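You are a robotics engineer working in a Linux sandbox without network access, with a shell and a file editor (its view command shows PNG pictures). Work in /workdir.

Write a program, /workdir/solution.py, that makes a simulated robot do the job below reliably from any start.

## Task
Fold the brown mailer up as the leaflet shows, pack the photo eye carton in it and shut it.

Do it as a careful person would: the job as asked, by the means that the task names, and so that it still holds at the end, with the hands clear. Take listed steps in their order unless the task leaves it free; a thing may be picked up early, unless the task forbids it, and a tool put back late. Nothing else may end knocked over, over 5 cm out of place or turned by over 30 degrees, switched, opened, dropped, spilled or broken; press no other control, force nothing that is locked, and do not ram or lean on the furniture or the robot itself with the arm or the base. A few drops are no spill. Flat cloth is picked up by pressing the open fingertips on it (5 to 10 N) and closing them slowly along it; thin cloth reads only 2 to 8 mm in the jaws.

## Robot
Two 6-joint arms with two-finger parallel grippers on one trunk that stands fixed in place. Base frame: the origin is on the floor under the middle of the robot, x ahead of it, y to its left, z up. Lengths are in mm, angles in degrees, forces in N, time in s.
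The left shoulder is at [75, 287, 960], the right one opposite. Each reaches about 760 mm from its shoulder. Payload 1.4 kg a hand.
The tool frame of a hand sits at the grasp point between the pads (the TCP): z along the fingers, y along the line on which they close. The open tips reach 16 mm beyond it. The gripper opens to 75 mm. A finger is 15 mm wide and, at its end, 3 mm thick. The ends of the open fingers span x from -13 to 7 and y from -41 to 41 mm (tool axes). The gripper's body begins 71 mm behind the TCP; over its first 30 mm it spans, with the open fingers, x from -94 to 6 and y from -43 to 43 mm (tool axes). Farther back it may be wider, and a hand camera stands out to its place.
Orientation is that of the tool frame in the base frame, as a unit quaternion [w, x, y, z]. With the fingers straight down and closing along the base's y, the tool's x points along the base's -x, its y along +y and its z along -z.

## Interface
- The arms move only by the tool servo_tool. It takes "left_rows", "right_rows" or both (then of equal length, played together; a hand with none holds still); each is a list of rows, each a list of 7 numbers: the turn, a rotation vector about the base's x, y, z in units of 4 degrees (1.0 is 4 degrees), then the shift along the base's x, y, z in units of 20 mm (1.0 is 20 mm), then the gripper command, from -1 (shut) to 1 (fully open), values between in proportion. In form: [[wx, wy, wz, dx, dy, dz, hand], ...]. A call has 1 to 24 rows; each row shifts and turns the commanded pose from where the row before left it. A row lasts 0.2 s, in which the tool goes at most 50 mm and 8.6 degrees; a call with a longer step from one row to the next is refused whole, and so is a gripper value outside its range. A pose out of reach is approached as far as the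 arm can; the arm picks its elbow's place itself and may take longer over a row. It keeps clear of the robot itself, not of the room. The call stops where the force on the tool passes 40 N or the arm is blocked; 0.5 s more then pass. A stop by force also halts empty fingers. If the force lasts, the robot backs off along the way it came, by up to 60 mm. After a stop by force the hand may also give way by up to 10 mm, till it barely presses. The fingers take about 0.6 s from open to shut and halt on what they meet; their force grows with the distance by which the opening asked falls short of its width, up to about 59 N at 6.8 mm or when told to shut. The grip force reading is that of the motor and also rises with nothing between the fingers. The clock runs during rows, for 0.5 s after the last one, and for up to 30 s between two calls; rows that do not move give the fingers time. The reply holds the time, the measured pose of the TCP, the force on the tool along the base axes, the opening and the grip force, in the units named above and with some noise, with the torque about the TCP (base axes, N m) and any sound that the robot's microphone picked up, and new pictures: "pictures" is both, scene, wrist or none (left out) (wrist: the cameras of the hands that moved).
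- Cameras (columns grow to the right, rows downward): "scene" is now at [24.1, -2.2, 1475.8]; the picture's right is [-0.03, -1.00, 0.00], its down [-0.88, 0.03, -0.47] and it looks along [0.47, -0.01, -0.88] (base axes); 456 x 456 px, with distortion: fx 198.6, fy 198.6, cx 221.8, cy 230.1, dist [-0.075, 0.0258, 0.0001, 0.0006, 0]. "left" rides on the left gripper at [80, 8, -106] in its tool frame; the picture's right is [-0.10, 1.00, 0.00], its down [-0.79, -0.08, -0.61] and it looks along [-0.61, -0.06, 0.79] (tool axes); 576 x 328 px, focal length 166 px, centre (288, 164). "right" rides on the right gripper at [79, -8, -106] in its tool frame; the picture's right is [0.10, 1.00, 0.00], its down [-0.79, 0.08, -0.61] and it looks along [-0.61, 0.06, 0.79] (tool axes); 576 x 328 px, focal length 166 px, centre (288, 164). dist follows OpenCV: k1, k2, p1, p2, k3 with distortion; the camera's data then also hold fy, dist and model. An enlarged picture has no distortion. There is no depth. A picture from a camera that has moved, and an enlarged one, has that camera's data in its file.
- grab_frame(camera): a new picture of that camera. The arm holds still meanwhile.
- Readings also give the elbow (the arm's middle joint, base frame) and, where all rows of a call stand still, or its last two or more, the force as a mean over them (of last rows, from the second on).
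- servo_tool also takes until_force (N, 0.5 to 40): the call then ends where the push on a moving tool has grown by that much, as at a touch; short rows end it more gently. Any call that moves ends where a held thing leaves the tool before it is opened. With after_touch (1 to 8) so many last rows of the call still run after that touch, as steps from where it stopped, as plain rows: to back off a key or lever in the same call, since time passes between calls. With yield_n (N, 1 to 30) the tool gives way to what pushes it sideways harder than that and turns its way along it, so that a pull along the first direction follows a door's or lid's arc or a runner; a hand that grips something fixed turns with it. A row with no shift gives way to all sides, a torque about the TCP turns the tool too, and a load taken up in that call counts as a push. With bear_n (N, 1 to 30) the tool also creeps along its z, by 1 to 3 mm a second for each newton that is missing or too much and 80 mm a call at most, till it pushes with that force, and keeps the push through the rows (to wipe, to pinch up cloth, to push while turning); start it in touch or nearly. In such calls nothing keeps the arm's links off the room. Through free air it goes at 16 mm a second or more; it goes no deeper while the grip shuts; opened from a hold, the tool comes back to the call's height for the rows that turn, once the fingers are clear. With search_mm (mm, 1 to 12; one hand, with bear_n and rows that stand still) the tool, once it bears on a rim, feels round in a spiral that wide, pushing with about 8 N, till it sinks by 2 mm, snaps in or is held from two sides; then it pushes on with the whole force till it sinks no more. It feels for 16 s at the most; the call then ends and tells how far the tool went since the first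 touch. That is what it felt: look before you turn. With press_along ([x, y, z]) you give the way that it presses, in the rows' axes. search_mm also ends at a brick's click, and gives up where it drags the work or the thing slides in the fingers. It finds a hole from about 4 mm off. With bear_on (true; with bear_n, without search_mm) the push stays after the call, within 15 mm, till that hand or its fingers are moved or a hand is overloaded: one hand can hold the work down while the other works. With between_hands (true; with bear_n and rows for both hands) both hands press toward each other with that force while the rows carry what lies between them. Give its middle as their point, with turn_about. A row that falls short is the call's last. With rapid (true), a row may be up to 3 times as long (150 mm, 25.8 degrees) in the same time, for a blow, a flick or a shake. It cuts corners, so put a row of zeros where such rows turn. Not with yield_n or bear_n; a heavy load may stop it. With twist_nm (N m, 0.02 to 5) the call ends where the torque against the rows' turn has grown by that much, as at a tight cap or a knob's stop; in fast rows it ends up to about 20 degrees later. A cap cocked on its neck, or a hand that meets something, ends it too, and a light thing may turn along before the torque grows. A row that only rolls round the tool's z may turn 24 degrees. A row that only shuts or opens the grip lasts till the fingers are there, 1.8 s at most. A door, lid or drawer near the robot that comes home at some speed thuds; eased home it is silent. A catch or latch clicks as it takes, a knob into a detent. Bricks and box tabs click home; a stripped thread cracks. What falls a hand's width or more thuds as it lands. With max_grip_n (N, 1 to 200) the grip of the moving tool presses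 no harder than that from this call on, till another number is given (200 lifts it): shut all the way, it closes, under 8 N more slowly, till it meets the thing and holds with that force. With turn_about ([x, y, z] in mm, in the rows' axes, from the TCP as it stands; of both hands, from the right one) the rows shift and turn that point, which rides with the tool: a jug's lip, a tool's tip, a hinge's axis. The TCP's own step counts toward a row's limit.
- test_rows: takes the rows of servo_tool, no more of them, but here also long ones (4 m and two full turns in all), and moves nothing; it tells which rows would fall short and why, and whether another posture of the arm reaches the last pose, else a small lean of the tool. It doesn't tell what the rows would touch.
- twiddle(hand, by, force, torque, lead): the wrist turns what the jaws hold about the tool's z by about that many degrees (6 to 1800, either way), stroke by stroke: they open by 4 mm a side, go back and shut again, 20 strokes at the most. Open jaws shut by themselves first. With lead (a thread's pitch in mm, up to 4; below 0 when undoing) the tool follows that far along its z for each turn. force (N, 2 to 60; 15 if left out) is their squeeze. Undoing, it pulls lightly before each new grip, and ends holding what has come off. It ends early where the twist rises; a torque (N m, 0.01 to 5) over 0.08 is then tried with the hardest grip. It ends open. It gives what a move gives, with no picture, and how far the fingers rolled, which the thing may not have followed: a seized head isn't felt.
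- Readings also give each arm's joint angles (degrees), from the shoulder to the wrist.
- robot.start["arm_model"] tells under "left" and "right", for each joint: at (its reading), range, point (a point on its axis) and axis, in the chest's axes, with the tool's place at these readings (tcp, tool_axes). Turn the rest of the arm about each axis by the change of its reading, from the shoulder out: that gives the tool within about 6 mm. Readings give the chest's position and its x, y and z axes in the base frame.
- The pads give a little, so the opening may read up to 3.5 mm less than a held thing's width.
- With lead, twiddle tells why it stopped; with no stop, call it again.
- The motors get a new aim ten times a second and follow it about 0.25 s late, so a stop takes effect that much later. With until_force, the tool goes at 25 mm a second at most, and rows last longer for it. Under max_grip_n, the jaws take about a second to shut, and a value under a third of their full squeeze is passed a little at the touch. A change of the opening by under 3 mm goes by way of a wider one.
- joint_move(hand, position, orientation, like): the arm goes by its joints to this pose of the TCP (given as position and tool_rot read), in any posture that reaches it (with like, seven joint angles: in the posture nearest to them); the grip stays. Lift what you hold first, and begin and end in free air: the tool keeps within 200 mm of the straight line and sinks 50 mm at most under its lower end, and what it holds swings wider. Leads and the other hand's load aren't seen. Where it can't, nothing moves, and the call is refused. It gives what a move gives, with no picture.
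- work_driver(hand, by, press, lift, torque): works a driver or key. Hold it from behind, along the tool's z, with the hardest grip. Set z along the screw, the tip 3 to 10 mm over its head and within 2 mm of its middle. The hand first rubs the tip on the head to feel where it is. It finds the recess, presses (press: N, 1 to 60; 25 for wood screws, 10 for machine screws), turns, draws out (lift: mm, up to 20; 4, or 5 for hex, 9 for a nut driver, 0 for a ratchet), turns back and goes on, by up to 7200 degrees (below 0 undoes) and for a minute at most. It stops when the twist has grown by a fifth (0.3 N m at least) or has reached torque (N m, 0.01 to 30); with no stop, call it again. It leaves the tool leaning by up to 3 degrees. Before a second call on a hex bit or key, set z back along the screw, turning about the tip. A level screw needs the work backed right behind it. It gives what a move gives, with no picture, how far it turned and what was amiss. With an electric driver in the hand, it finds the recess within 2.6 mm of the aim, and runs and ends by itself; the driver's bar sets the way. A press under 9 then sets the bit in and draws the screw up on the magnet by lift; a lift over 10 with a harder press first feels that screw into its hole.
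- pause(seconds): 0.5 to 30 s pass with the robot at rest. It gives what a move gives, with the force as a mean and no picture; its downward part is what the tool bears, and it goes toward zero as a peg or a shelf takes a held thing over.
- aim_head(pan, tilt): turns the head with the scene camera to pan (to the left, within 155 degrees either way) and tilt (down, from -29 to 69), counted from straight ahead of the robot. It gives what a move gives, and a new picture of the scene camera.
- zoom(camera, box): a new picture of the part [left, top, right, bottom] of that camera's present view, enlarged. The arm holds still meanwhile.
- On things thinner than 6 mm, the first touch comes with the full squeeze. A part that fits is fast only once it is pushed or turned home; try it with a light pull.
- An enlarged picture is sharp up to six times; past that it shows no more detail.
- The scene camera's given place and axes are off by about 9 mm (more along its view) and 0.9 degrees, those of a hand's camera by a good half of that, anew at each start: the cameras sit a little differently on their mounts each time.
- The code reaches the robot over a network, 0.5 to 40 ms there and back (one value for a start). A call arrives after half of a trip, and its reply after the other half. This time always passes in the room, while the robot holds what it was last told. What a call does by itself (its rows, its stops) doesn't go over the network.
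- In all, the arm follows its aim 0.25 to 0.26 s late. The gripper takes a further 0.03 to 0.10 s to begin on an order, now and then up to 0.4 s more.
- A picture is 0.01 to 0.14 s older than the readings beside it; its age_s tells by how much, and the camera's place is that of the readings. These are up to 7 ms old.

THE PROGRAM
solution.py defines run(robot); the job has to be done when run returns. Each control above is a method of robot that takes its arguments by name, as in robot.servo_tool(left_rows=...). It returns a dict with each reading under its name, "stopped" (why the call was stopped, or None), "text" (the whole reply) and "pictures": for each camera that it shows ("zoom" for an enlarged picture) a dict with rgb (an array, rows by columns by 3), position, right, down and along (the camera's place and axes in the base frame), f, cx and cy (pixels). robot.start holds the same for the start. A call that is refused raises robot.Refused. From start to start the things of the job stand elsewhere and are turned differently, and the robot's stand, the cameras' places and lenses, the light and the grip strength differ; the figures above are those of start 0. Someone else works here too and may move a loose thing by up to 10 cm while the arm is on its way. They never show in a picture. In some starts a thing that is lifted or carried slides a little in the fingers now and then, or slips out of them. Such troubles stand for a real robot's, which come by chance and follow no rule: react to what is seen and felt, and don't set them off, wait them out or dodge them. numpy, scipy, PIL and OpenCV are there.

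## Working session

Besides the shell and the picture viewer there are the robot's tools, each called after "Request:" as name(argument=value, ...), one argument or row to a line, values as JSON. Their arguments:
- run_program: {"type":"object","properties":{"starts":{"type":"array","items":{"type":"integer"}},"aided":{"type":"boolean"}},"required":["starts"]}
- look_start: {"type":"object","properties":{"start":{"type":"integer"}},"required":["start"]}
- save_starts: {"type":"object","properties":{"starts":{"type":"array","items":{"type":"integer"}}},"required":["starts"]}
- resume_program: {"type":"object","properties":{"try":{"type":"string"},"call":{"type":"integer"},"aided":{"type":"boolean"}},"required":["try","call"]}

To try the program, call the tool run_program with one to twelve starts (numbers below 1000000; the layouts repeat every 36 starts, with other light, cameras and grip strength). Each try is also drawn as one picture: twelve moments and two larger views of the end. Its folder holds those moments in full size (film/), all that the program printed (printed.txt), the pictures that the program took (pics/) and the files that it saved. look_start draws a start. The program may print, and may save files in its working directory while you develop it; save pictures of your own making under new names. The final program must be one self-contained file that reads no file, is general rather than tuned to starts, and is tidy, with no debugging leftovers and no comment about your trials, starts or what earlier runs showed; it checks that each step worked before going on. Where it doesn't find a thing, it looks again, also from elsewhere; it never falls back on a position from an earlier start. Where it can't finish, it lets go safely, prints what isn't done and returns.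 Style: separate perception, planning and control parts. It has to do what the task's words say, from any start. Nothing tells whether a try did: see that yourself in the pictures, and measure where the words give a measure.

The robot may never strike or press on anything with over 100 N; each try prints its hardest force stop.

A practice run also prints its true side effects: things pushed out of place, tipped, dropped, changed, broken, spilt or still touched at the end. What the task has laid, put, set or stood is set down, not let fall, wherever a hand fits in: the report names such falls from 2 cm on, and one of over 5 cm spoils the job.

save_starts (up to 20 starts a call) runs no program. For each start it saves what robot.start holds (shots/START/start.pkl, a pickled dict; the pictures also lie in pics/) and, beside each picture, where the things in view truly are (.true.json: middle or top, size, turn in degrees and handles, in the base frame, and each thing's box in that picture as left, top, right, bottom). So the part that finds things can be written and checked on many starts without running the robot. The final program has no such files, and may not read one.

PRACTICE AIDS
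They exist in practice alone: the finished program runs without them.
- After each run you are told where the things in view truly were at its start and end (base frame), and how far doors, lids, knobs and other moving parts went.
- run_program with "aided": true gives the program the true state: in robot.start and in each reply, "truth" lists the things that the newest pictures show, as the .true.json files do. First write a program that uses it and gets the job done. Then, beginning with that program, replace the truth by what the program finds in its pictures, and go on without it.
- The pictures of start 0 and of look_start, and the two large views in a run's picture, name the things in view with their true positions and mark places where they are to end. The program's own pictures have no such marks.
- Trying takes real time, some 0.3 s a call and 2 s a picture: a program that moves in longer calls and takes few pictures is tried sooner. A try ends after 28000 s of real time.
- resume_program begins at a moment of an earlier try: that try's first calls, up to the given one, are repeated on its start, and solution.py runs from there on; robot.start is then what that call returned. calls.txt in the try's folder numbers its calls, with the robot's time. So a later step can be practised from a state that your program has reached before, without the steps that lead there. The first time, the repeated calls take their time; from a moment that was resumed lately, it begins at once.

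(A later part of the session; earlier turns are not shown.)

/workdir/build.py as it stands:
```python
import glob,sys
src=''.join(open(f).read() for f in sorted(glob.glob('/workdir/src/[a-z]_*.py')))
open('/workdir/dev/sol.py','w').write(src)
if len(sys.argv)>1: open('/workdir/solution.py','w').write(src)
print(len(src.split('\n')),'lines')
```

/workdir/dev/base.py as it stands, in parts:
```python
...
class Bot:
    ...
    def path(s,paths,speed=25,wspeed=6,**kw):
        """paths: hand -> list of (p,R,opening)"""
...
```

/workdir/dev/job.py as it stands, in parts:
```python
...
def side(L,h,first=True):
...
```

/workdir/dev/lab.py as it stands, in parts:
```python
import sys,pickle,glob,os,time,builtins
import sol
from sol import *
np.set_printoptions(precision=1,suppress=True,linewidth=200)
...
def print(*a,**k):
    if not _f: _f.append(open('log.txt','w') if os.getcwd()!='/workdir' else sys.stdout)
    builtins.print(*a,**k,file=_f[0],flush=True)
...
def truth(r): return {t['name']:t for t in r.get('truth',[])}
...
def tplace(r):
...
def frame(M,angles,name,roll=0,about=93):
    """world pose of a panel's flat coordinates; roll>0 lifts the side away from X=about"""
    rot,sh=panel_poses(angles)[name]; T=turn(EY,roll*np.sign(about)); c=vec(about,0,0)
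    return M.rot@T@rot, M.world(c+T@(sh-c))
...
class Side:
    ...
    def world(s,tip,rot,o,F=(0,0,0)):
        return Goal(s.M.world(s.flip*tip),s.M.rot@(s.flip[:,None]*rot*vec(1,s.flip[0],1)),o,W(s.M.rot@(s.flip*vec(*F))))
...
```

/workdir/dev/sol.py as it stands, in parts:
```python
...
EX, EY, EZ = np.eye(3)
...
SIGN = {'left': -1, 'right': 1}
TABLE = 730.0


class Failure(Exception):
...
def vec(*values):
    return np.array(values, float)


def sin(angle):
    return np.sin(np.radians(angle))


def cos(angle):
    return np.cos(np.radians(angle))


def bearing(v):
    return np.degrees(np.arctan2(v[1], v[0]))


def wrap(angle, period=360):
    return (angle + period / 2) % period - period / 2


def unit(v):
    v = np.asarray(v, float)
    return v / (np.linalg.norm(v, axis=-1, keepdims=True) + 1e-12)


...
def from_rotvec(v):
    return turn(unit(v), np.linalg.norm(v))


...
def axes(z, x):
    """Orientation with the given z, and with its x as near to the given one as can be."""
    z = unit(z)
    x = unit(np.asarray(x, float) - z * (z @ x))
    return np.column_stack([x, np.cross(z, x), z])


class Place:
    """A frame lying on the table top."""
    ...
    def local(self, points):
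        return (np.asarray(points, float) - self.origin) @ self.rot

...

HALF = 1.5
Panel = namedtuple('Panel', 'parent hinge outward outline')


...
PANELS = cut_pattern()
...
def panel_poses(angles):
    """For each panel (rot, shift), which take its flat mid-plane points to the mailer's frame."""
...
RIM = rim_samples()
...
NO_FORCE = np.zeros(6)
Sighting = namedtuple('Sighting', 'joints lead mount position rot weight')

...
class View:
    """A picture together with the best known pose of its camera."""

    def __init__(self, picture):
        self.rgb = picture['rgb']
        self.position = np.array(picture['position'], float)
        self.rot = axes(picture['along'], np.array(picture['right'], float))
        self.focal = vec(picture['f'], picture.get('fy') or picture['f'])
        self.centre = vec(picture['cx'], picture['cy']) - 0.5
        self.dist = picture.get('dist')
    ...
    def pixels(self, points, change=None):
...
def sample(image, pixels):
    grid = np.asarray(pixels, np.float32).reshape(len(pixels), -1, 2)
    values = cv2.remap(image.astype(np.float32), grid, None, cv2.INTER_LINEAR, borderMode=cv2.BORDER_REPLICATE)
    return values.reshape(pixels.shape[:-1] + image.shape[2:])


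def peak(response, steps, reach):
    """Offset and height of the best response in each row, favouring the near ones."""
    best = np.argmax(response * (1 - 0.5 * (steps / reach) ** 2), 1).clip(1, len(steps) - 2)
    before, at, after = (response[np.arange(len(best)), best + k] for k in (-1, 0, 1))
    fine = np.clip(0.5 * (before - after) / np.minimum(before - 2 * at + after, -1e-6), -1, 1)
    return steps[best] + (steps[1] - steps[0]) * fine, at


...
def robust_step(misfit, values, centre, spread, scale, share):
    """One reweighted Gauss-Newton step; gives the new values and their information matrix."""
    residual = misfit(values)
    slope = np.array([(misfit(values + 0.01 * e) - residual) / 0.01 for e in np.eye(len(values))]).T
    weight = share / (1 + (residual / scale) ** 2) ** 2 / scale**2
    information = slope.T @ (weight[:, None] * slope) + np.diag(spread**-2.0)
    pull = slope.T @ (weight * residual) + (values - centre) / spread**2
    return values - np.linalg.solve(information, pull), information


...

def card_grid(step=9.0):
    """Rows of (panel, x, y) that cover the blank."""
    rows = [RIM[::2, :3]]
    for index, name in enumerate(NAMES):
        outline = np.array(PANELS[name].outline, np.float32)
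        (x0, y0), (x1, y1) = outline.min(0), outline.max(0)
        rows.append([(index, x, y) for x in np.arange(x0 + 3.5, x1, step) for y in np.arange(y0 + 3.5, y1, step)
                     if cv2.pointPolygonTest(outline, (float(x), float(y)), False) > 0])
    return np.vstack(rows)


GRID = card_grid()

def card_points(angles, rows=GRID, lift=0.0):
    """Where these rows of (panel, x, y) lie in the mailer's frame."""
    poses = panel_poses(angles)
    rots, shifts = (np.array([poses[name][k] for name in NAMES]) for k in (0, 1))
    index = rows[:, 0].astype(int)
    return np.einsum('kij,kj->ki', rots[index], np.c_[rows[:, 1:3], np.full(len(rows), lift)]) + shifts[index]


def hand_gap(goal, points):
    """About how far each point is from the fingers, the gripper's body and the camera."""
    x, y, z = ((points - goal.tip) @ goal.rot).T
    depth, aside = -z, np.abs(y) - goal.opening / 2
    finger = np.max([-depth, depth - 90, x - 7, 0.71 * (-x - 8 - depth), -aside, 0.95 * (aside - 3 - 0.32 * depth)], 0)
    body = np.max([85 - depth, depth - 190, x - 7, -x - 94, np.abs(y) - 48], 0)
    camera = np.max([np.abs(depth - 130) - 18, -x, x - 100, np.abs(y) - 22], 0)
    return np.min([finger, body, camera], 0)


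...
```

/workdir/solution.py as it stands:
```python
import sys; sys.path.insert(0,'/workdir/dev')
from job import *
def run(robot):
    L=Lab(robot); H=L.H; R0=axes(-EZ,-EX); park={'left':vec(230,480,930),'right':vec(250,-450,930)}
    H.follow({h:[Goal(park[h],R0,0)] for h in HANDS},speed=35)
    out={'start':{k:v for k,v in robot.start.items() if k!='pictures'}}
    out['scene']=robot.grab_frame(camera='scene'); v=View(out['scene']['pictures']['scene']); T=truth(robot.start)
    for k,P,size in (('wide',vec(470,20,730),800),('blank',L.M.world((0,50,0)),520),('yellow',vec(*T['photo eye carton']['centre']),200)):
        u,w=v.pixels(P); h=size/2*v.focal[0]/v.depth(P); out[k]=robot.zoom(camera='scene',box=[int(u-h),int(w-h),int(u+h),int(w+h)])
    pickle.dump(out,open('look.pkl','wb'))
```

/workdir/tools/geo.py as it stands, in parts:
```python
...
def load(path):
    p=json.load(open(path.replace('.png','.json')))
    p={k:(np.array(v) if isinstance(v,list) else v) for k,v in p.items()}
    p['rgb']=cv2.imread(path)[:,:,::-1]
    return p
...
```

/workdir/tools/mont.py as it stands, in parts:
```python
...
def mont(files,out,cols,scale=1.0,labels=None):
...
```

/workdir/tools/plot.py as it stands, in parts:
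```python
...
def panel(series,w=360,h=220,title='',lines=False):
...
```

View /workdir/v/a.png

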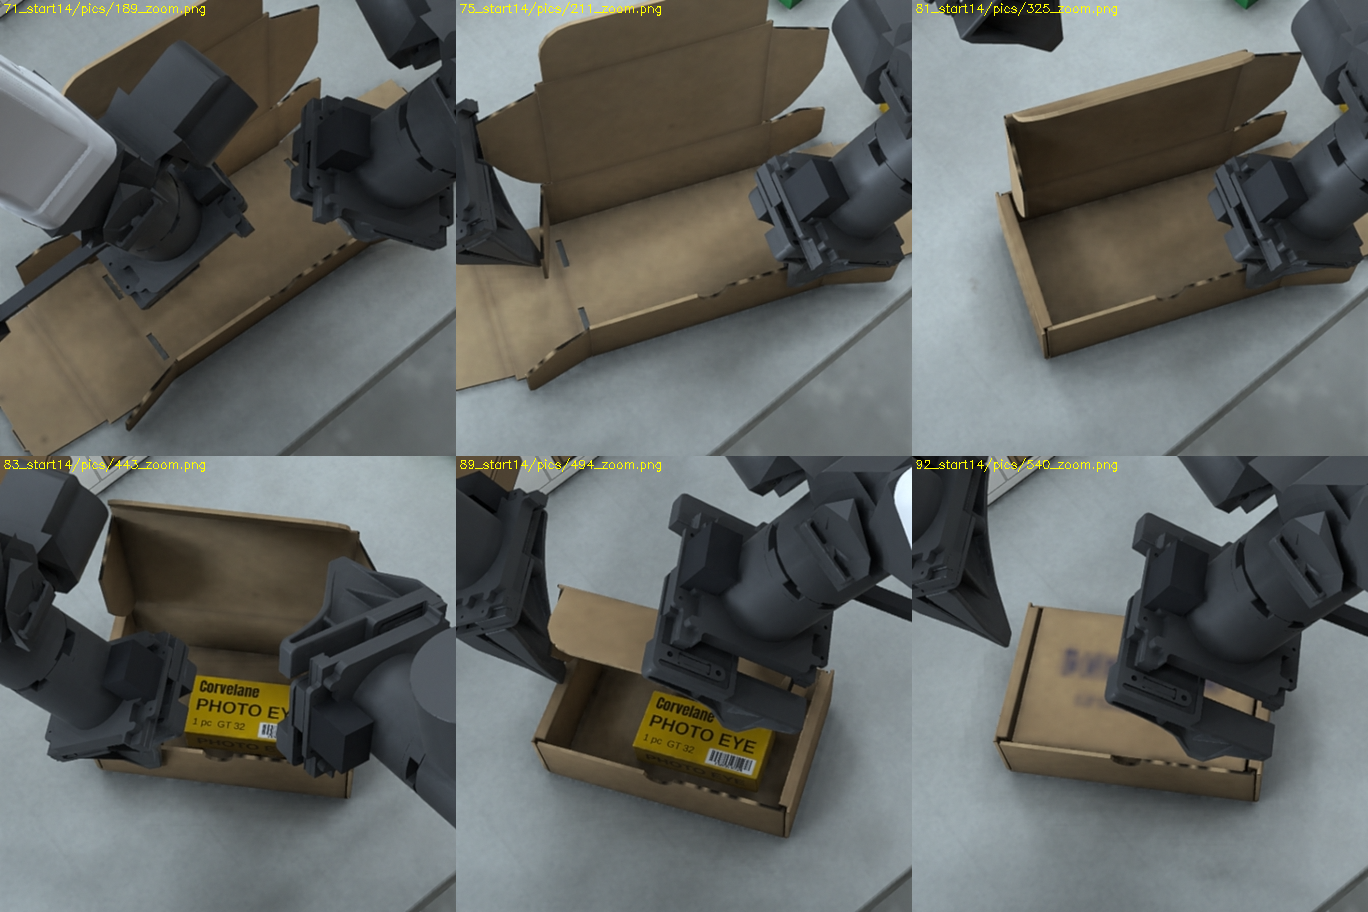

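```bash
cd /workdir; cat > /tmp/t1.py <<'E'
import pickle,sys,cv2,numpy as np
sys.path.insert(0,'tools'); sys.path.insert(0,'dev'); from mont import mont
from lab import *
ims=[]
for i in range(18):
    d=pickle.load(open(f'data/look{i}.pkl','rb')); T=truth(d['start'])
    v=View(d['wide']['pictures']['zoom']); y=View(d['yellow']['pictures']['zoom']); b=View(d['blank']['pictures']['zoom'])
    def st(v,P):
        px=v.pixels(P); return np.array([np.percentile(sample(a,px),[15,50,85]) for a in (v.strength,v.hue,v.light)]).round(2).ravel()
    c=T['photo eye carton']; C=Place(*c['centre'][:2],c['yaw']); g=np.array([(x,y_,26) for x in range(-30,31,5) for y_ in range(-12,13,4)])
    M=tplace(d['start']); gb=np.array([(x,y_,3) for x in range(-70,71,10) for y_ in range(-40,190,10)])
    with np.printoptions(precision=2): print(i,'Y',st(v,C.world(g)),'B',st(v,M.world(gb)),c['size'])
    im=v.rgb[...,::-1].copy(); im[v.brown]=(0,0,255); im[v.dark]=(255,0,0); ims.append(im)
mont(ims,'v/a.png',6,0.5,[str(i) for i in range(18)])
E
python3 /tmp/t1.py
```

```text
0 Y [0.69 0.76 0.81 0.78 0.81 0.83 0.59 0.83 0.92] B [0.31 0.32 0.32 0.55 0.56 0.57 0.8  0.83 0.84] [95.0, 48.0, 26.0]
1 Y [0.72 0.79 0.83 0.81 0.83 0.84 0.62 0.85 0.92] B [0.29 0.3  0.3  0.53 0.54 0.55 0.82 0.88 0.9 ] [95.0, 48.0, 26.0]
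2 Y [0.71 0.77 0.84 0.76 0.79 0.8  0.63 0.86 0.93] B [0.3  0.31 0.32 0.54 0.55 0.56 0.78 0.82 0.85] [95.0, 48.0, 26.0]
3 Y [0.76 0.83 0.89 0.78 0.79 0.8  0.71 0.82 0.89] B [0.31 0.32 0.33 0.55 0.56 0.57 0.81 0.84 0.85] [95.0, 48.0, 26.0]
4 Y [0.75 0.81 0.86 0.79 0.81 0.82 0.71 0.91 0.93] B [0.3  0.31 0.32 0.55 0.55 0.56 0.81 0.86 0.89] [95.0, 48.0, 26.0]
5 Y [0.3  0.58 0.64 0.88 0.95 0.98 0.62 0.79 0.86] B [0.29 0.3  0.3  0.53 0.54 0.55 0.85 0.88 0.9 ] [95.0, 48.0, 26.0]
6 Y [0.19 0.76 0.82 0.72 0.77 0.78 0.72 0.88 1.08] B [0.31 0.31 0.32 0.54 0.55 0.56 0.85 0.9  0.92] [95.0, 48.0, 26.0]
7 Y [0.22 0.8  0.85 0.68 0.77 0.78 0.7  0.85 1.03] B [0.31 0.32 0.33 0.53 0.55 0.56 0.8  0.87 0.89] [95.0, 48.0, 26.0]
8 Y [0.38 0.78 0.83 0.74 0.76 0.78 0.71 0.9  1.02] B [0.3  0.31 0.32 0.52 0.54 0.55 0.81 0.85 0.88] [95.0, 48.0, 26.0]
9 Y [0.2  0.77 0.86 0.79 0.82 0.86 0.63 0.87 1.07] B [0.3  0.31 0.32 0.53 0.55 0.56 0.71 0.79 0.86] [95.0, 48.0, 26.0]
10 Y [0.39 0.76 0.81 0.76 0.78 0.78 0.73 0.91 1.  ] B [0.3  0.3  0.31 0.54 0.55 0.56 0.82 0.85 0.86] [95.0, 48.0, 26.0]
11 Y [0.47 0.71 0.76 0.86 0.89 0.92 0.68 0.88 0.99] B [0.29 0.3  0.31 0.54 0.55 0.56 0.82 0.86 0.87] [95.0, 48.0, 26.0]
12 Y [0.62 0.7  0.74 0.77 0.85 0.88 0.62 0.82 0.95] B [0.28 0.29 0.3  0.54 0.55 0.56 0.78 0.82 0.87] [95.0, 48.0, 26.0]
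13 Y [0.13 0.61 0.7  0.81 0.89 0.92 0.64 0.95 1.05] B [0.28 0.29 0.3  0.53 0.54 0.55 0.88 0.94 0.96] [95.0, 48.0, 26.0]
14 Y [0.75 0.82 0.85 0.78 0.79 0.8  0.64 0.84 0.95] B [0.29 0.3  0.3  0.55 0.56 0.57 0.82 0.86 0.89] [95.0, 48.0, 26.0]
15 Y [0.58 0.65 0.7  0.8  0.81 0.84 0.73 0.93 1.03] B [0.27 0.28 0.29 0.52 0.53 0.54 0.82 0.89 0.91] [95.0, 48.0, 26.0]
16 Y [0.47 0.53 0.56 0.83 0.87 0.9  0.68 0.88 1.01] B [0.29 0.3  0.31 0.53 0.54 0.55 0.83 0.88 0.9 ] [95.0, 48.0, 26.0]
17 Y [0.67 0.73 0.79 0.8  0.82 0.84 0.58 0.8  0.94] B [0.3  0.31 0.31 0.54 0.55 0.56 0.82 0.86 0.89] [95.0, 48.0, 26.0]
```

View /workdir/v/a.png

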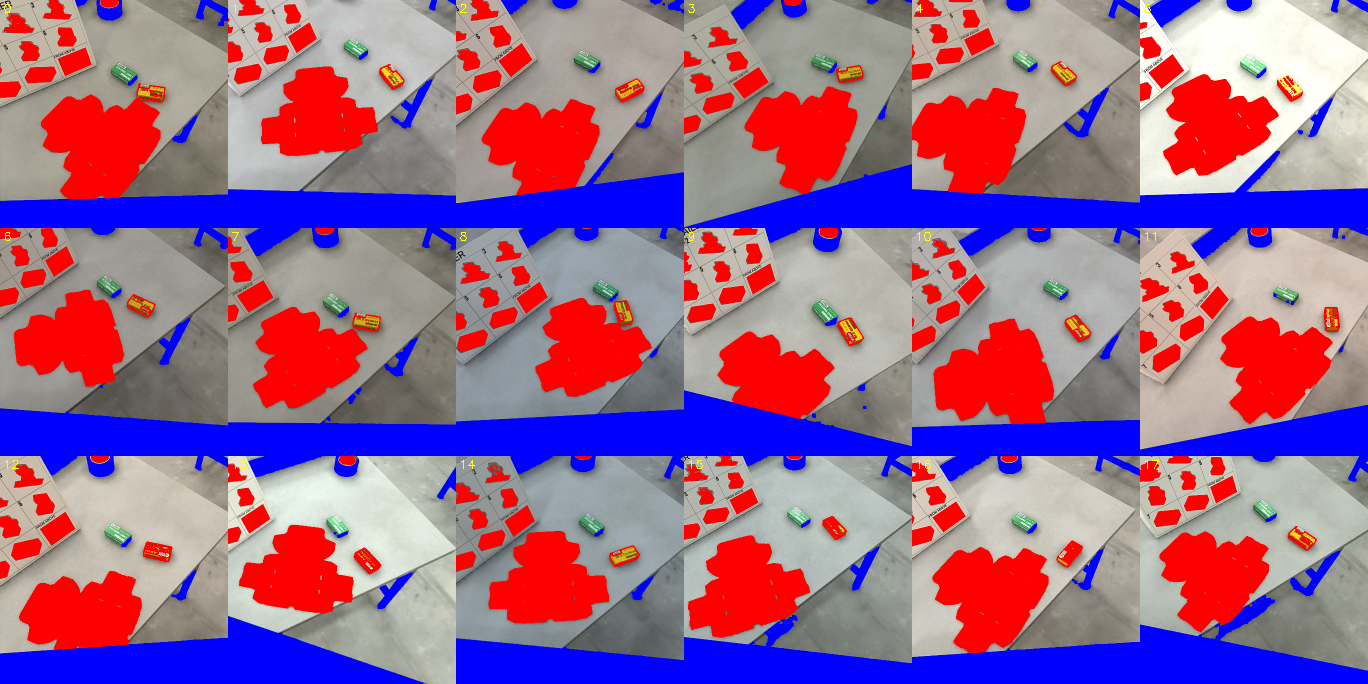

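```bash
cd /workdir; cp -r src /tmp/src_old; cp dev/sol.py dev/sol_old.py; sed -i 's/^import sol$/import sol_old as sol/; s/^from sol import \*/from sol_old import */' dev/lab.py
cat > src/d_see.py <<'E'


# -------------------------------------------------------------------------------- perception

class View:
    """A picture together with the best known pose of its camera."""

    def __init__(self, picture):
        self.rgb = picture['rgb']
        self.position = np.array(picture['position'], float)
        self.rot = axes(picture['along'], np.array(picture['right'], float))
        self.focal = vec(picture['f'], picture.get('fy') or picture['f'])
        self.centre = vec(picture['cx'], picture['cy']) - 0.5
        self.dist = picture.get('dist')
        self.colours()

    def colours(self):
        """Balance the colours on the grey of the table, then mark card, cartons and gripper."""
        smooth = cv2.GaussianBlur(self.rgb.astype(np.float32), (0, 0), 0.7)
        light = smooth.mean(2)
        warmth = (smooth[..., 0] + 8) / (smooth[..., 2] + 8)
        bright = (light > 0.6 * np.percentile(light, 97)) & (smooth[..., 1] < 1.35 * smooth[..., 0])
        coolest = np.percentile(warmth[bright], 8)
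        grey = np.median(smooth[bright & (warmth < 1.12 * coolest) & (warmth > 0.95 * coolest)], 0)
        tint = smooth / grey
        red, green, blue = tint.transpose(2, 0, 1)
        self.light, self.chroma = tint.mean(2), red - blue
        self.strength = self.chroma / (red + 0.05)
        hue = (green - blue) / np.maximum(self.chroma, 1e-3)
        self.yellow = shrunk((self.strength > 0.42) & (hue > 0.68) & (hue < 1.15), 2)
        self.green = shrunk((green - red > 0.18 * green) & (green > blue) & (self.light > 0.2), 2)
        self.brown = ((self.strength > 0.15) & (self.strength < 0.72) & (hue > 0.25) & (hue < 0.95)
                      & (self.light > 0.12) & ~grown(self.yellow, 5))
        self.hidden = shrunk((self.light < 0.56) & (self.strength < 0.15), 5)

    def hide(self, centres, radii):
        """Mark what lies behind these balls as hidden."""
        mask = self.hidden.astype(np.uint8)
        for pixel, depth, radius in zip(self.pixels(centres), self.depth(centres), radii):
            cv2.circle(mask, tuple(map(int, pixel)), int(self.focal[0] * radius / max(depth, 50)), 1, -1)
        self.hidden = (mask > 0) & ~shrunk(self.brown, 5)

    def nudge(self, change):
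        self.position = self.position + change[:3]
        self.rot = from_rotvec(change[3:]) @ self.rot

    def depth(self, points):
        return (points - self.position) @ self.rot[:, 2]

    def pixels(self, points, change=None):
        position, rot = self.position, self.rot
        if change is not None:
            position, rot = position + change[:3], from_rotvec(change[3:]) @ rot
        seen = (np.asarray(points, float) - position) @ rot
        flat = seen[..., :2] / np.maximum(seen[..., 2:], 1.0)
        if self.dist is not None:
            r2 = np.minimum((flat**2).sum(-1, keepdims=True), 4.0)
            flat = flat * (1 + self.dist[0] * r2 + self.dist[1] * r2**2)
        return self.centre + self.focal * flat

    def cast(self, points, height=TABLE):
        """Where the lines of sight through these points reach this height."""
        rays = points - self.position
        return self.position + rays * (height - self.position[2]) / rays[..., 2:]

    def ground(self, pixels, height=TABLE):
        flat = (pixels - self.centre) / self.focal
        return self.cast(self.position + np.c_[flat, np.ones(len(flat))] @ self.rot.T, height)

    def inside(self, pixels, border=3):
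        return ((pixels >= border) & (pixels < vec(*self.light.shape[::-1]) - 1 - border)).all(-1)


def shrunk(mask, size):
    """The mask without its specks and hairs."""
    return cv2.morphologyEx(mask.astype(np.uint8), cv2.MORPH_OPEN, np.ones((size, size), np.uint8)) > 0


def grown(mask, size):
    return cv2.dilate(mask.astype(np.uint8), cv2.getStructuringElement(cv2.MORPH_ELLIPSE, (size, size))) > 0


def sample(image, pixels):
    grid = np.asarray(pixels, np.float32).reshape(len(pixels), -1, 2)
    values = cv2.remap(image.astype(np.float32), grid, None, cv2.INTER_LINEAR, borderMode=cv2.BORDER_REPLICATE)
    return values.reshape(pixels.shape[:-1])


def painted(shape, polygons):
    mask = np.zeros(shape, np.uint8)
    for polygon in polygons:
        cv2.fillPoly(mask, [np.round(16 * np.clip(polygon, -9e3, 9e3)).astype(np.int32)], 1, shift=4)
    return mask > 0


def peak(response, steps, reach):
    """Offset and height of the best response in each row, favouring the near ones."""
    best = np.argmax(response * (1 - 0.5 * (steps / reach) ** 2), 1).clip(1, len(steps) - 2)
    before, at, after = (response[np.arange(len(best)), best + k] for k in (-1, 0, 1))
    fine = np.clip(0.5 * (before - after) / np.minimum(before - 2 * at + after, -1e-6), -1, 1)
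    return steps[best] + (steps[1] - steps[0]) * fine, at


def robust_step(misfit, values, centre, spread, scale, share):
    """One reweighted Gauss-Newton step; gives the new values and their information matrix."""
    residual = misfit(values)
    slope = np.array([(misfit(values + 0.01 * e) - residual) / 0.01 for e in np.eye(len(values))]).T
    weight = share / (1 + (residual / scale) ** 2) ** 2 / scale**2
    information = slope.T @ (weight[:, None] * slope) + np.diag(spread**-2.0)
    pull = slope.T @ (weight * residual) + (values - centre) / spread**2
    return values - np.linalg.solve(information, pull), information


def card_ends(view, pixels, normals, reach):
    """How far along each normal the card ends, and whether it is seen to end at all."""
    steps = np.arange(-reach - 1, reach + 1.01, 0.5)
    line = pixels[:, None] + steps[:, None] * normals[:, None]
    chroma = sample(view.chroma, line)
    drop, steps, line = chroma[:, :-4] - chroma[:, 4:], steps[2:-2], line[:, 2:-2]
    drop[sample(view.hidden | view.brown, line + 3 * normals[:, None]) > 0.1] = 0
    drop[sample(view.brown, line - 2 * normals[:, None]) < 0.5] = 0
    offset, height = peak(drop, steps, reach)
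    return offset, view.inside(pixels) & (height > 0.04) & (sample(view.hidden, pixels) < 0.5)


def locate_camera(view, place, spread):
    """Correct a view's pose by the outline of the flat blank; gives the change and its covariance."""
    rim = RIM[RIM[:, 5] < 0]
    points = place.world(np.c_[rim[:, 1:3], np.full(len(rim), 2 * HALF)])
    outward = np.c_[rim[:, 3:5], np.zeros(len(rim))] @ place.rot.T
    change = np.zeros(6)
    for reach in (30, 24, 16, 10, 6, 4, 2.5, 2, 2)[0 if spread[3] > 2 else 4:]:
        pixels = view.pixels(points, change)
        along = unit(view.pixels(points + 0.5 * np.cross(EZ, outward), change) - pixels)
        normals = view.pixels(points + 0.5 * outward, change) - pixels
        normals = unit(normals - along * (normals * along).sum(1, keepdims=True))
        offset, found = card_ends(view, pixels, normals, reach)
        found &= view.depth(points) > 30
        if found.sum() < 40:
            return None

        def misfit(values):
            return ((view.pixels(points, values) - pixels) * normals).sum(1)[found] - offset[found]

        for _ in range(3):
            change, information = robust_step(misfit, change, 0, spread, reach / 4, 0.25 if reach < 5 else 0.05)
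    if (np.abs(misfit(change)) < 0.7).sum() < 110:
        return None
    view.nudge(change)
    return change, np.linalg.inv(information)


def card_faces(mailer):
    """The outlines of both faces of all panels, in the base frame."""
    poses = panel_poses(mailer.angles)
    return [mailer.place.world(np.c_[panel.outline, np.full(len(panel.outline), lift)] @ poses[name][0].T
                               + poses[name][1]) for name, panel in PANELS.items() for lift in (-HALF, HALF)]


def search_mailer(view, mailer, reach, turns, cell=4.0):
    """The place within reach at which the mailer's shadow from the camera fits the brown best."""
    half, wide = 72, 72 + int(reach / cell)
    steps = np.arange(-wide, wide + 1) * cell
    chart = np.stack([*np.meshgrid(steps, steps), np.zeros((len(steps),) * 2)], -1) + mailer.place.origin
    pixels = view.pixels(chart)
    brown = sample(view.brown, pixels) * view.inside(pixels)
    plain = sample(~(view.brown | view.hidden | grown(view.yellow, 15)), pixels) * view.inside(pixels)
    best = -np.inf, mailer.place
    for yaw in mailer.place.yaw + turns:
        trial = mailer._replace(place=Place(*mailer.place.origin[:2], yaw))
        shadow = painted((2 * half + 1,) * 2, [(view.cast(face) - trial.place.origin)[:, :2] / cell + half
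                                               for face in card_faces(trial)])
        score = cv2.matchTemplate((brown - plain).astype(np.float32), shadow.astype(np.float32), cv2.TM_CCORR)
        _, top, _, (column, row) = cv2.minMaxLoc(score)
        if top > best[0]:
            best = top, Place(*chart[row + half, column + half, :2], yaw)
    return mailer._replace(place=best[1])


def card_edges(view, mailer):
    """The edges of the card that the camera can see: rows of RIM, their lifts, pixels and normals."""
    rows, lifts = np.vstack([RIM, RIM]), np.repeat([-HALF, HALF], len(RIM))
    points = mailer.points(rows, lifts)
    pixels = view.pixels(points)
    along = unit(view.pixels(mailer.points(rows[:, :3] + rows[:, [5, 4, 3]] * vec(0, -0.5, 0.5), lifts)) - pixels)
    normals = along[:, ::-1] * vec(1, -1)
    middles = view.pixels(mailer.points(rows[:, :3] - rows[:, [5, 3, 4]] * vec(0, 1, 1)))
    normals *= np.where(((pixels - middles) * normals).sum(1) < 0, -1, 1)[:, None]
    seen = view.inside(pixels) & (sample(view.hidden, pixels) < 0.5)
    return rows[seen], lifts[seen], pixels[seen], normals[seen]


def fit_mailer(view, mailer, spreads):
    """Refine the place and the named angles by the outline; gives the mailer and the share that fits."""
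    names = list(spreads)
    start = np.r_[mailer.place.values(), [mailer.angles.get(name, 0) for name in names]]
    values, spread = start, vec(8, 8, 5, *spreads.values())

    def posed(values):
        return Mailer(Place(*values[:3]), {**mailer.angles, **dict(zip(names, values[3:]))})

    for reach in (18, 14, 10, 7, 4, 3, 2.5):
        rows, lifts, pixels, normals = card_edges(view, posed(values))
        cover = painted(view.light.shape, [view.pixels(face) for face in card_faces(posed(values))])
        outer = sample(cover, pixels + 1.8 * normals) < 0.3
        if outer.sum() < 20:
            return mailer, 0.0
        rows, lifts, pixels, normals = rows[outer], lifts[outer], pixels[outer], normals[outer]
        offset, found = card_ends(view, pixels, normals, reach)

        def misfit(values):
            return ((view.pixels(posed(values).points(rows, lifts)) - pixels) * normals).sum(1)[found] - offset[found]

        for _ in range(2):
            values, _ = robust_step(misfit, values, start, spread, reach / 3, 0.1)
    return posed(values), (np.abs(misfit(values)) < 1.5).sum() / len(found)


def find_line(view, bearings, offsets, centre, response):
    """The straight line on the table with the strongest mean response across it."""
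    best = -np.inf, None
    for angle in bearings:
        normal, along = vec(cos(angle), sin(angle), 0), vec(sin(angle), -cos(angle), 0)
        points = centre + offsets[:, None, None] * normal + np.arange(-260, 261, 4)[:, None] * along
        pixels = view.pixels(points)
        clear = (sample(grown(view.brown | view.yellow | shrunk(view.hidden, 25), 7), pixels) < 0.1) & view.inside(pixels)
        score = (response(sample(view.light, pixels)) * clear).sum(1)
        if score.max() > best[0]:
            best = score.max(), Edge(normal, normal @ centre + offsets[score.argmax()])
    return best[1]


def find_edge(view, place):
    """The table's near edge, where its bright top ends above its dark side."""
    def step(light):
        return np.minimum(np.roll(light, -2, 0) - np.roll(light, 2, 0), 0.2) * (np.arange(len(light)) % (len(light) - 2) > 1)[:, None]

    return find_line(view, np.arange(15, 76, 0.5), np.arange(-340, -40, 1.0), place.origin + vec(70, -70, 0), step)


def box_corners(place, size):
    return place.world([(x * size[0] / 2, y * size[1] / 2, z * size[2])
                        for x in (-1, 1) for y in (-1, 1) for z in (0, 1)])


def find_carton(view, mask, floor=0.0):
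    """The place of the carton whose colour is marked, and how well its outline fits."""
    labels, count = ndimage.label(grown(mask, 2 * int(9 * view.focal[0] / 800) + 1))
    if count == 0:
        return None, 0.0
    rows, columns = np.nonzero(mask & (labels == 1 + np.argmax(ndimage.sum(mask, labels, range(1, count + 1)))))
    spots = np.c_[columns, rows].astype(np.float32)
    (x, y), (length, width), yaw = cv2.minAreaRect(view.ground(spots, TABLE + floor + 17)[:, :2].astype(np.float32))
    ways = np.c_[cos(np.arange(0, 360, 10)), sin(np.arange(0, 360, 10))].T

    def misfit(values):
        corners = view.pixels(box_corners(Place(*values), CARTON) + floor * EZ)
        return ((corners @ ways).max(0) - (spots @ ways).max(0)) * 800 / view.focal[0]

    fit = least_squares(misfit, (x, y, yaw + 90 * (width > length)), loss='soft_l1')
    return Place(*fit.x), np.sqrt(np.mean(misfit(fit.x) ** 2))
E
python3 - <<'E'
import re
p='/workdir/src/e_plan.py'; s=open(p).read()
a=s.index('def card_grid'); b=s.index('def hand_gap')
blk=s[a:b]; s=s[:a]+s[b:]; open(p,'w').write(s)
p='/workdir/src/b_card.py'; s=open(p).read()
blk=blk.replace('def card_points(angles, rows=GRID, lift=0.0):','def card_points(angles, rows=GRID, lift=0.0):').replace('np.full(len(rows), lift)','np.zeros(len(rows)) + lift')
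s=s+'\n\n'+blk.rstrip()+'''


class Mailer(namedtuple('Mailer', 'place angles')):
    """Where the mailer lies and how far each of its creases is folded."""

    def points(self, rows=GRID, lift=0.0):
        return self.place.world(card_points(self.angles, rows, lift))
'''
s=s.replace("HALF = 1.5\n","HALF = 1.5\nCARTON = (95, 48, 26)\n")
open(p,'w').write(s)
p='/workdir/src/a_geom.py'; s=open(p).read()
s=s.replace("TABLE = 730.0\n","TABLE = 730.0\nEdge = namedtuple('Edge', 'normal offset')\n"); open(p,'w').write(s)
E
python3 build.py
cat > /tmp/t2.py <<'E'
import pickle,sys,cv2,numpy as np,time
sys.path.insert(0,'tools'); sys.path.insert(0,'dev'); from mont import mont
from lab import truth,tplace
from sol import *
np.set_printoptions(precision=1,suppress=True,linewidth=200)
ims=[]; out={}
for i in range(18):
    d=pickle.load(open(f'data/look{i}.pkl','rb')); T=truth(d['start']); t0=time.time()
    v=View(d['wide']['pictures']['zoom']); y=View(d['yellow']['pictures']['zoom']); b=View(d['blank']['pictures']['zoom'])
    m=search_mailer(v,Mailer(Place(400,60,0),{}),300,np.arange(-180,180,5)); t1=time.time()
    m1,sh=fit_mailer(b,m,{}); t2=time.time()
    ch,C=locate_camera(b,m1.place,vec(9,9,9,.9,.9,.9)); v.nudge(ch); y.nudge(ch)
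    M=tplace(d['start']); e=find_edge(v,m1.place); t3=time.time()
    c=T['photo eye carton']; Y,q=find_carton(v,v.yellow); Y2,q2=find_carton(y,y.yellow); G,qg=find_carton(v,v.green)
    tl=M.local((*c['centre'][:2],730))[:2]
    print(i,M.local(m1.place.origin)[:2],f'{wrap(m1.place.yaw-M.yaw):.1f} sh{sh:.2f}',ch,f'edge {bearing(e.normal):.1f} {e.offset:.0f}','Y',m1.place.local(Y.origin)[:2]-tl,m1.place.local(Y2.origin)[:2]-tl,f'{wrap(Y2.yaw-m1.place.yaw-c["yaw"]+M.yaw,180):.1f} q {q:.1f} {q2:.1f} {qg:.1f}',f't {t1-t0:.1f} {t2-t1:.1f} {t3-t2:.1f}')
    out[i]=dict(v=v,M=m1.place,edge=e,Y=Y2,G=G)
pickle.dump(out,open('data/survey.pkl','wb'))
E
python3 /tmp/t2.py; cat /tmp/scan135.txt /tmp/scan246.txt | grep '^P'
```

```text
824 lines
0 [ 1.4 -4.8] 0.2 sh0.38 [ 11.7  -4.1 -26.1  -0.2  -0.2   0.3] edge 45.5 143 Y [-0.5 -3.1] [-0.1 -0.9] -0.6 q 2.5 1.0 1.9 t 0.4 0.1 0.5
1 [ 6.8 -3.6] 0.0 sh0.96 [ 3.1 -4.8  5.2  0.3  0.3  0.1] edge 45.5 241 Y [ 0.2 -1.3] [-1.  -0.1] 0.1 q 4.1 1.0 2.8 t 0.4 0.1 0.5
2 [21.5 -2.1] -0.1 sh0.54 [ 12.3 -10.2 -11.3   0.4   0.3   0.5] edge 44.5 157 Y [ 0.4 -1.2] [0.4 0.4] 0.4 q 2.4 0.9 2.7 t 0.3 0.1 0.6
3 [-1.9  0.7] 1.0 sh0.74 [-1.5  0.5  8.4 -0.1  0.   0.1] edge 45.5 101 Y [ 0.1 -2.7] [ 0.8 -0.3] 0.3 q 2.5 0.9 2.8 t 0.4 0.1 0.6
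4 [  0.4 -11.9] -1.1 sh0.65 [ 2.6  0.7 -7.8  0.1 -0.  -0.1] edge 44.0 243 Y [-1.5 -1.4] [-1.   0.2] -0.9 q 4.1 1.0 3.1 t 0.4 0.1 0.5
5 [-4.   2.4] 0.8 sh0.52 [10.8  8.1 -6.9 -0.2  0.6 -0.2] edge 45.5 205 Y [ 0.7 -2. ] [ 0.1 -0.3] -0.3 q 3.2 1.1 3.9 t 0.3 0.1 0.6
6 [10.7  2.6] 0.4 sh0.63 [ 5.1  9.  -5.7 -0.5  0.1 -0.2] edge 45.5 260 Y [-1.2 -0.7] [0.8 0.4] -0.5 q 2.4 1.1 2.8 t 0.3 0.1 0.5
7 [-3.7 -8. ] -0.6 sh0.92 [ 7.1  3.7  0.4 -0.2  0.4 -0. ] edge 44.5 198 Y [ 0.4 -1.3] [-0.1  1.1] -0.1 q 4.0 1.0 3.9 t 0.3 0.1 0.6
8 [ 8.5 15.1] -0.2 sh0.96 [10.1 -0.1  6.6 -0.   0.8  0. ] edge 45.0 111 Y [ 1.  -1.5] [-0.5 -0.3] -0.1 q 2.4 1.0 2.4 t 0.4 0.1 0.6
9 [9.6 8. ] -0.2 sh0.92 [13.3  3.6  5.3 -0.3  1.  -0. ] edge 45.0 110 Y [ 1.2 -2.8] [ 0.5 -1. ] -0.5 q 2.1 1.0 1.4 t 0.4 0.1 0.6
10 [ -6.4 -11.5] 0.2 sh0.97 [-6.  -8.3 -4.8  0.6 -0.5  0. ] edge 45.5 138 Y [-0.5 -1. ] [-0.1 -0.2] 0.2 q 2.6 0.9 2.6 t 0.4 0.1 0.5
11 [ -5.4 -13.7] -0.5 sh0.74 [-6.7  3.9  4.  -0.3 -0.4 -0.1] edge 44.5 91 Y [ 1.4 -2. ] [0.4 0.1] 0.2 q 3.1 1.1 3.0 t 0.3 0.1 0.6
12 [19.9 -7.6] 0.1 sh0.37 [ 16.2  -6.8 -17.2   0.1   0.3   1. ] edge 45.0 150 Y [-1.2 -2.8] [-0.1 -0.7] 0.4 q 2.6 1.0 3.4 t 0.3 0.1 0.5
13 [  8.2 -10.6] -0.3 sh0.40 [-12.8  -9.9  16.9   0.   -0.6   0.3] edge 44.5 238 Y [ 0.9 -0.5] [-0.3 -0.3] -1.1 q 3.7 1.5 3.7 t 0.4 0.1 0.5
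14 [-2.2  1. ] 0.4 sh0.98 [ 6.9 -1.4  5.3  0.1  0.5  0. ] edge 45.0 154 Y [ 1.2 -0.8] [-0.1 -0.3] 0.8 q 2.7 1.1 2.9 t 0.4 0.1 0.6
15 [12.9 -3.2] -0.3 sh0.51 [ -1.  -14.3  13.2   1.    0.3   0. ] edge 45.0 243 Y [ 1.9 -2.8] [ 0.4 -0.9] -0.7 q 2.9 0.9 2.9 t 0.4 0.1 0.6
16 [-0.9  3.7] 1.3 sh0.73 [ 0.   3.8 -7.3 -0.2 -0.1 -0.1] edge 46.5 199 Y [-1.2 -1.6] [-0.4  0.2] 0.6 q 2.7 1.1 1.6 t 0.3 0.1 0.5
17 [5.5 0.9] 0.2 sh0.91 [-4.6  4.  -4.  -0.2 -0.4 -0.2] edge 45.0 255 Y [-1.4 -2.6] [-0.5 -0.4] -0.9 q 3.5 1.0 2.9 t 0.3 0.1 0.5
P1 d55 v2.60 [ 371. -168.  -46.] e88
P1 d100 v3.20 [ 389. -125.  -45.] e87
P1 d153 v3.31 [408. -74. -42.] e83
P1 d205 v3.31 [419. -13. -40.] e82
P1 d260 v3.31 [419.  64. -40.] e82
P3 d55 v0.65 [374. -79. -67.] e153
P3 d100 v1.19 [379. -60. -69.] e125
P3 d153 v1.22 [401. -38. -68.] e103
P3 d205 v0.92 [423.   1. -60.] e94
P3 d260 v0.51 [443.  42. -52.] e83
P5 d55 v2.60 [364. -58. -83.] e161
P5 d100 v2.75 [388. -58. -82.] e133
P5 d153 v2.70 [398. -19. -80.] e115
P5 d205 v2.55 [421.  27. -76.] e112
P5 d260 v2.12 [434.  88. -73.] e109
P2 d55 v-0.13 [ 391. -132.  -43.] e128
P2 d100 v-0.07 [400. -77. -40.] e128
P2 d153 v0.01 [398.  -1. -41.] e128
P2 d205 v0.08 [386.  74. -46.] e120
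P2 d260 v0.16 [374. 135. -52.] e100
P4 d55 v1.34 [353. 107. -91.] e270
P4 d100 v1.65 [360. 163. -89.] e270
P4 d153 v1.76 [367. 153. -93.] e214
P4 d205 v1.76 [369. 153. -93.] e164
P4 d260 v1.70 [381. 159. -93.] e122
```

```bash
cd /workdir; cat > /tmp/t3.py <<'E'
import pickle,sys,cv2,numpy as np,time
sys.path.insert(0,'tools'); sys.path.insert(0,'dev'); from mont import mont
from sol import *
S=pickle.load(open('data/survey.pkl','rb')); ims=[]
N=vec(1,1,0)/2**.5; T=vec(1,-1,0)/2**.5; c=3.
for i in sorted(S,key=lambda i:S[i]['edge'].offset):
    o=S[i]; v=o['v']; d=o['edge'].offset
    s=np.arange(-120,690,c); e=np.arange(560,-40,-c)
    P=s[None,:,None]*T+(e[:,None,None]+d)*N+730*EZ; px=v.pixels(P).astype(np.float32)
    im=cv2.remap(v.rgb[...,::-1].copy(),px,None,cv2.INTER_LINEAR)
    for k in range(0,700,100): cv2.line(im,(int((k+120)/c),0),(int((k+120)/c),200),(0,0,255) if k==300 else (90,90,90),1)
    for k in range(0,600,100): cv2.line(im,(0,int((560-k)/c)),(300,int((560-k)/c)),(0,0,255) if k==400 else (90,90,90),1)
    f=lambda Q:f'({Q.origin@T:.0f},{Q.origin@N-d:.0f},{wrap(Q.yaw+45,180):.0f})'
    print(i,f'd{d:.0f} M',f(o['M']),'Y',f(o['Y']),'G',f(o['G']))
    ims.append((im,f'{i} d{d:.0f}'))
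mont([a for a,b in ims],'v/a.png',5,1,[b for a,b in ims])
E
python3 /tmp/t3.py; grep -A12 '^P6' /tmp/scan246.txt | head -50;  grep -A8 '^P3 d2' /tmp/scan135.txt | head -20; grep -A9 '^P2 d2' /tmp/scan246.txt
```

```text
11 d91 M (286,113,-10) Y (559,79,33) G (563,291,-89)
3 d101 M (287,149,10) Y (570,184,-47) G (565,301,-87)
9 d110 M (169,111,9) Y (509,179,80) G (480,295,-88)
8 d111 M (331,138,-24) Y (542,176,52) G (583,296,-88)
10 d138 M (215,174,60) Y (484,115,73) G (575,300,-88)
0 d143 M (229,117,9) Y (474,170,-56) G (471,300,-87)
12 d150 M (137,105,20) Y (480,139,-64) G (441,298,-87)
14 d154 M (209,179,-35) Y (511,115,-17) G (517,297,-88)
2 d157 M (187,147,13) Y (528,85,-23) G (541,293,-88)
7 d198 M (181,169,-11) Y (443,155,-57) G (415,290,-88)
16 d199 M (190,135,12) Y (470,77,5) G (464,307,-87)
5 d205 M (189,179,-13) Y (487,132,76) G (465,299,-88)
13 d238 M (160,146,-36) Y (436,100,-84) G (422,295,-89)
1 d241 M (231,139,-36) Y (572,102,77) G (572,299,-87)
15 d243 M (120,130,-21) Y (554,159,81) G (481,294,-88)
4 d243 M (156,131,31) Y (545,139,82) G (479,288,-89)
17 d255 M (218,121,20) Y (556,107,-78) G (524,296,-88)
6 d260 M (272,188,63) Y (503,150,-72) G (471,301,-88)
P3 d205 v0.92 [423.   1. -60.] e94
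P3 d260 v0.51 [443.  42. -52.] e83
took       rlim12j6
rolled     *rlim9j4
down       rlim13j6
under      lst33
P5 d55 v2.60 [364. -58. -83.] e161
P5 d100 v2.75 [388. -58. -82.] e133
P5 d153 v2.70 [398. -19. -80.] e115
P5 d205 v2.55 [421.  27. -76.] e112
P2 d205 v0.08 [386.  74. -46.] e120
behind     lleaf26
68         lleaf42
off        lst33
hold       lst25 *gap-7
pre        rlim16j4
133        gap2
8N         gap0
turned     gap-4
pressed -27 *gap-13
--
P2 d260 v0.16 [374. 135. -52.] e100
pitched    rlim22j6
behind     lleaf32
68         lleaf48
95         llim23j4
off        lst32
hold       lst29 *gap-7
pre        rlim18j4
133        gap3
8N         gap1
```

View /workdir/v/a.png

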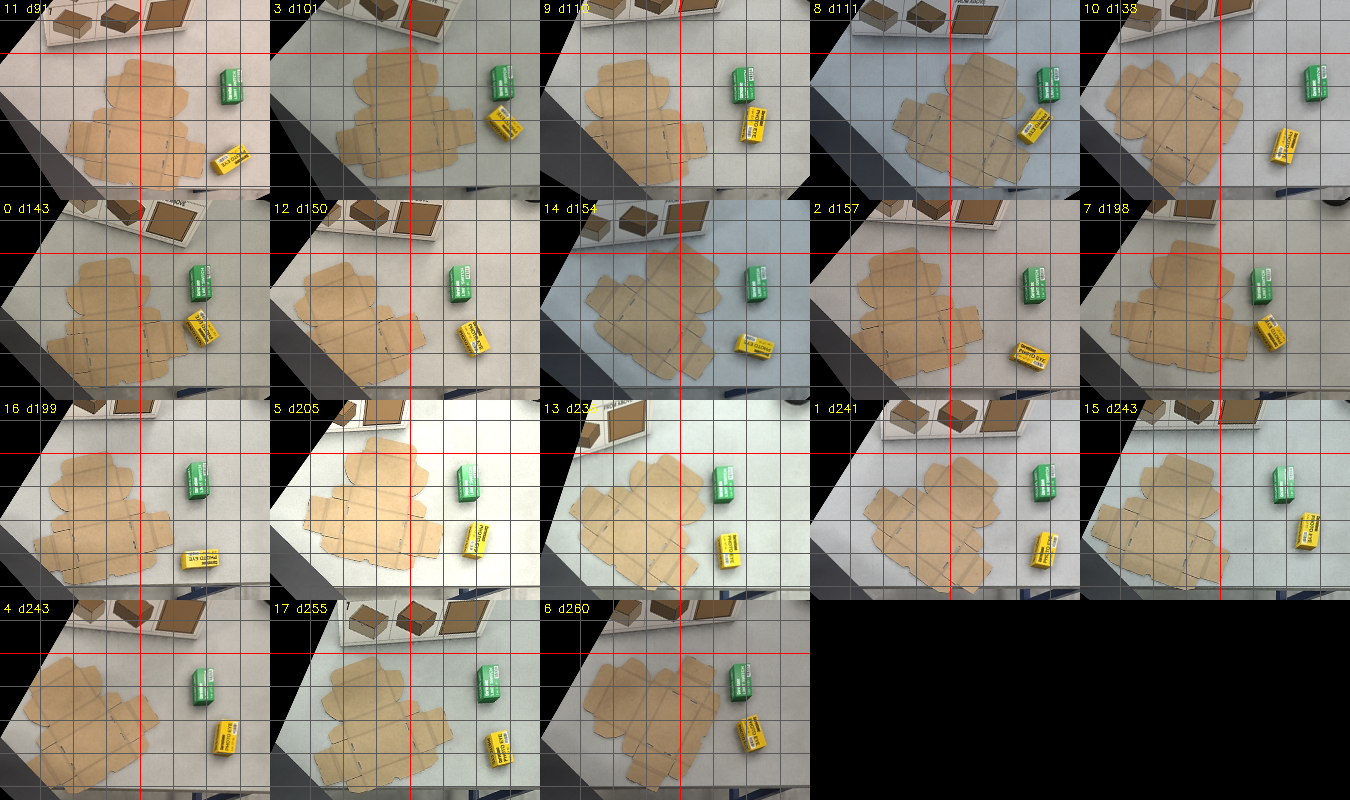

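```bash
cd /workdir; grep -A7 '^P6' /tmp/scan246.txt | head -40; grep -h -o "drag(.*" runs/03[5-7]*/solution.py | head -3; grep -h -E "^#.*(took|pinched|carried|down|off|away|wall|rest)" runs/047_start14/log.txt runs/075_start14/log.txt runs/083_start14/log.txt | cut -c1-210 | head -16; head -1 runs/083_start14/log.txt | cut -c1-100; grep -h -i "heard" runs/08[13]_start14/log.txt | head -3; python3 - <<'E'
import pickle
d=pickle.load(open('data/look14.pkl','rb')); print([k for k in d['start']]); print(d['start']['head pan, tilt']); print(d['scene'].keys())
E
```

```text
drag(Place(352,50,-58),{'left':vec(-120,0,3),'right':vec(115,15,3)})
drag(Place(360,45,-55),{'left':vec(-110,30,3),'right':vec(115,15,3)})
#74 down l:lim52,st49 r:lim18,st34 r [  65.2 -104.3  -15.1] e [ 3.5  4.5 -0.3] 1d o75 gap50 F [-0. -1.  2.]  | dM [0. 0.] 0.0 t0
#105 pinched g53.2 r [ 62.8 -59.4  30.2] e [0.8 8.4 9.3] 5d o3 gap37 F [ 2. -7.  2.] F=55 | dM [-4.2  9.1] 5.4 t0
#168 took r [ 62.8 -57.2  24. ] e [ 1.6 -0.7 -3. ] 0d o2 gap125 F [-2. -5.  7.] B=84 LF=-15 RF=-15 LB=-12 RB=-12 F=89 | dM [0. 0.] 0.0 t0
#171 carried r [ 63.4 -56.4  24.2] e [ 0.3 -1.2  0.2] 0d o2 gap150 F [-1. -1. 10.] B=83 LF=-15 RF=-15 LB=-12 RB=-12 F=90 | dM [0. 0.] 0.0 t0
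#189 ears rest l [-134.8   -0.7   23. ] e [ 0.2 -0.7 -2. ] 1d o66 gap129 F [ 2.  3. -3.] B=71 LF=82 RF=-15 LB=77 RB=-12 F=90 | dM [0.7 1.2] -0.7 t0
#194 down r [ 62.7 -56.2  24.3] e [ 3.1 -2.1  0.3] 1d o2 gap289 F [ 1. -2.  7.] B=71 LF=82 RF=-15 LB=77 RB=-12 F=90 | dM [0. 0.] 0.0 t0
#219 away l [-84.2  -2.2  91.3] e [5.1 3.4 1.3] 1d o36 gap64 F [-1.  0. -2.] Lo=51 Lt=46 Li=56 B=84 LF=87 RF=-15 LB=82 RB=-12 F=90 | dM [0. 0.] 0.0 t0
#265 took l [-52.  -57.3  24. ] e [-3.3 -0.7 -3. ] 1d o2 gap161 F [1. 1. 0.] Lo=90 Lt=84 Li=95 B=84 Lw=88 LF=90 RF=-15 LB=89 RB=-12 F=90 | dM [0. 0.] 0.0 t0
#268 carried l [-51.9 -57.   22.6] e [-4.9 -3.2 -1.4] 1d o2 gap271 F [-2.  1.  9.] Lo=90 Lt=84 Li=95 B=84 Lw=88 LF=90 RF=-15 LB=89 RB=-12 F=91 | dM [0. 0.] 0.0 t0
#288 ears rest r [136.7  -1.2  23.2] e [ 1.7 -1.2 -1.8] 0d o66 gap119 F [-2.  4. -3.] Lo=90 Lt=84 Li=95 B=84 Lw=88 LF=90 RF=80 LB=89 RB=76 F=91 | dM [-0.   0.8] 0.2 t0
#293 down l [-51.1 -57.   23.5] e [-3.7 -2.5 -0.5] 2d o2 gap275 F [-2.  0.  5.] Lo=90 Lt=84 Li=95 B=84 Lw=88 LF=90 RF=83 LB=89 RB=75 F=91 | dM [0. 0.] 0.0 t0
#333 away r [84.6 -4.3 87.5] e [-1.7 -0.4 -2.5] 0d o35 gap54 F [ 0. -0. -3.] Lo=90 Lt=84 Li=95 Ro=90 Rt=80 Ri=99 B=86 Lw=88 LF=90 RF=90 LB=89 RB=90 F=90 | dM [0. 0.] 0.0 t0
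#351 down r [ 14.4 -11.8   6.4] e [ 6.4 -3.8 -3.1] 2d o47 gap56 F [-2.  1.  7.] 
#361 took l [-47.4 -57.5  23.9] e [-3.1 -0.  -3.1] 1d o2 gap120 F [ 0.  1. -1.] Lo=90 Lt=84 Li=95 Ro=90 Rt=80 Ri=99 B=86 Lw=88 LF=90 RF=90 LB=89 RB=90 F=90 | dM [0. 0.] 0.0 t0
#258 let go r [175.6 -42.3 103.3] e [ 2.9 -0.8 -1. ] 1d o24 gap265 F [-2. -5. -1.] 
   #328 ! None heard: click, click
['stopped', 'text', 'time', 'left_position', 'left_tool_rot', 'left_ft_force', 'left_torque', 'left_opening', 'left_grasp_force', 'left_joint angles', 'left_elbow', 'right_position', 'right_tool_rot', 'right_ft_force', 'right_torque', 'right_opening', 'right_grasp_force', 'right_joint angles', 'right_elbow', 'chest position', 'chest axes', 'head pan, tilt', 'truth', 'arm_model']
[6.0, 63.8]
dict_keys(['stopped', 'text', 'taken', 'truth', 'pictures'])
```

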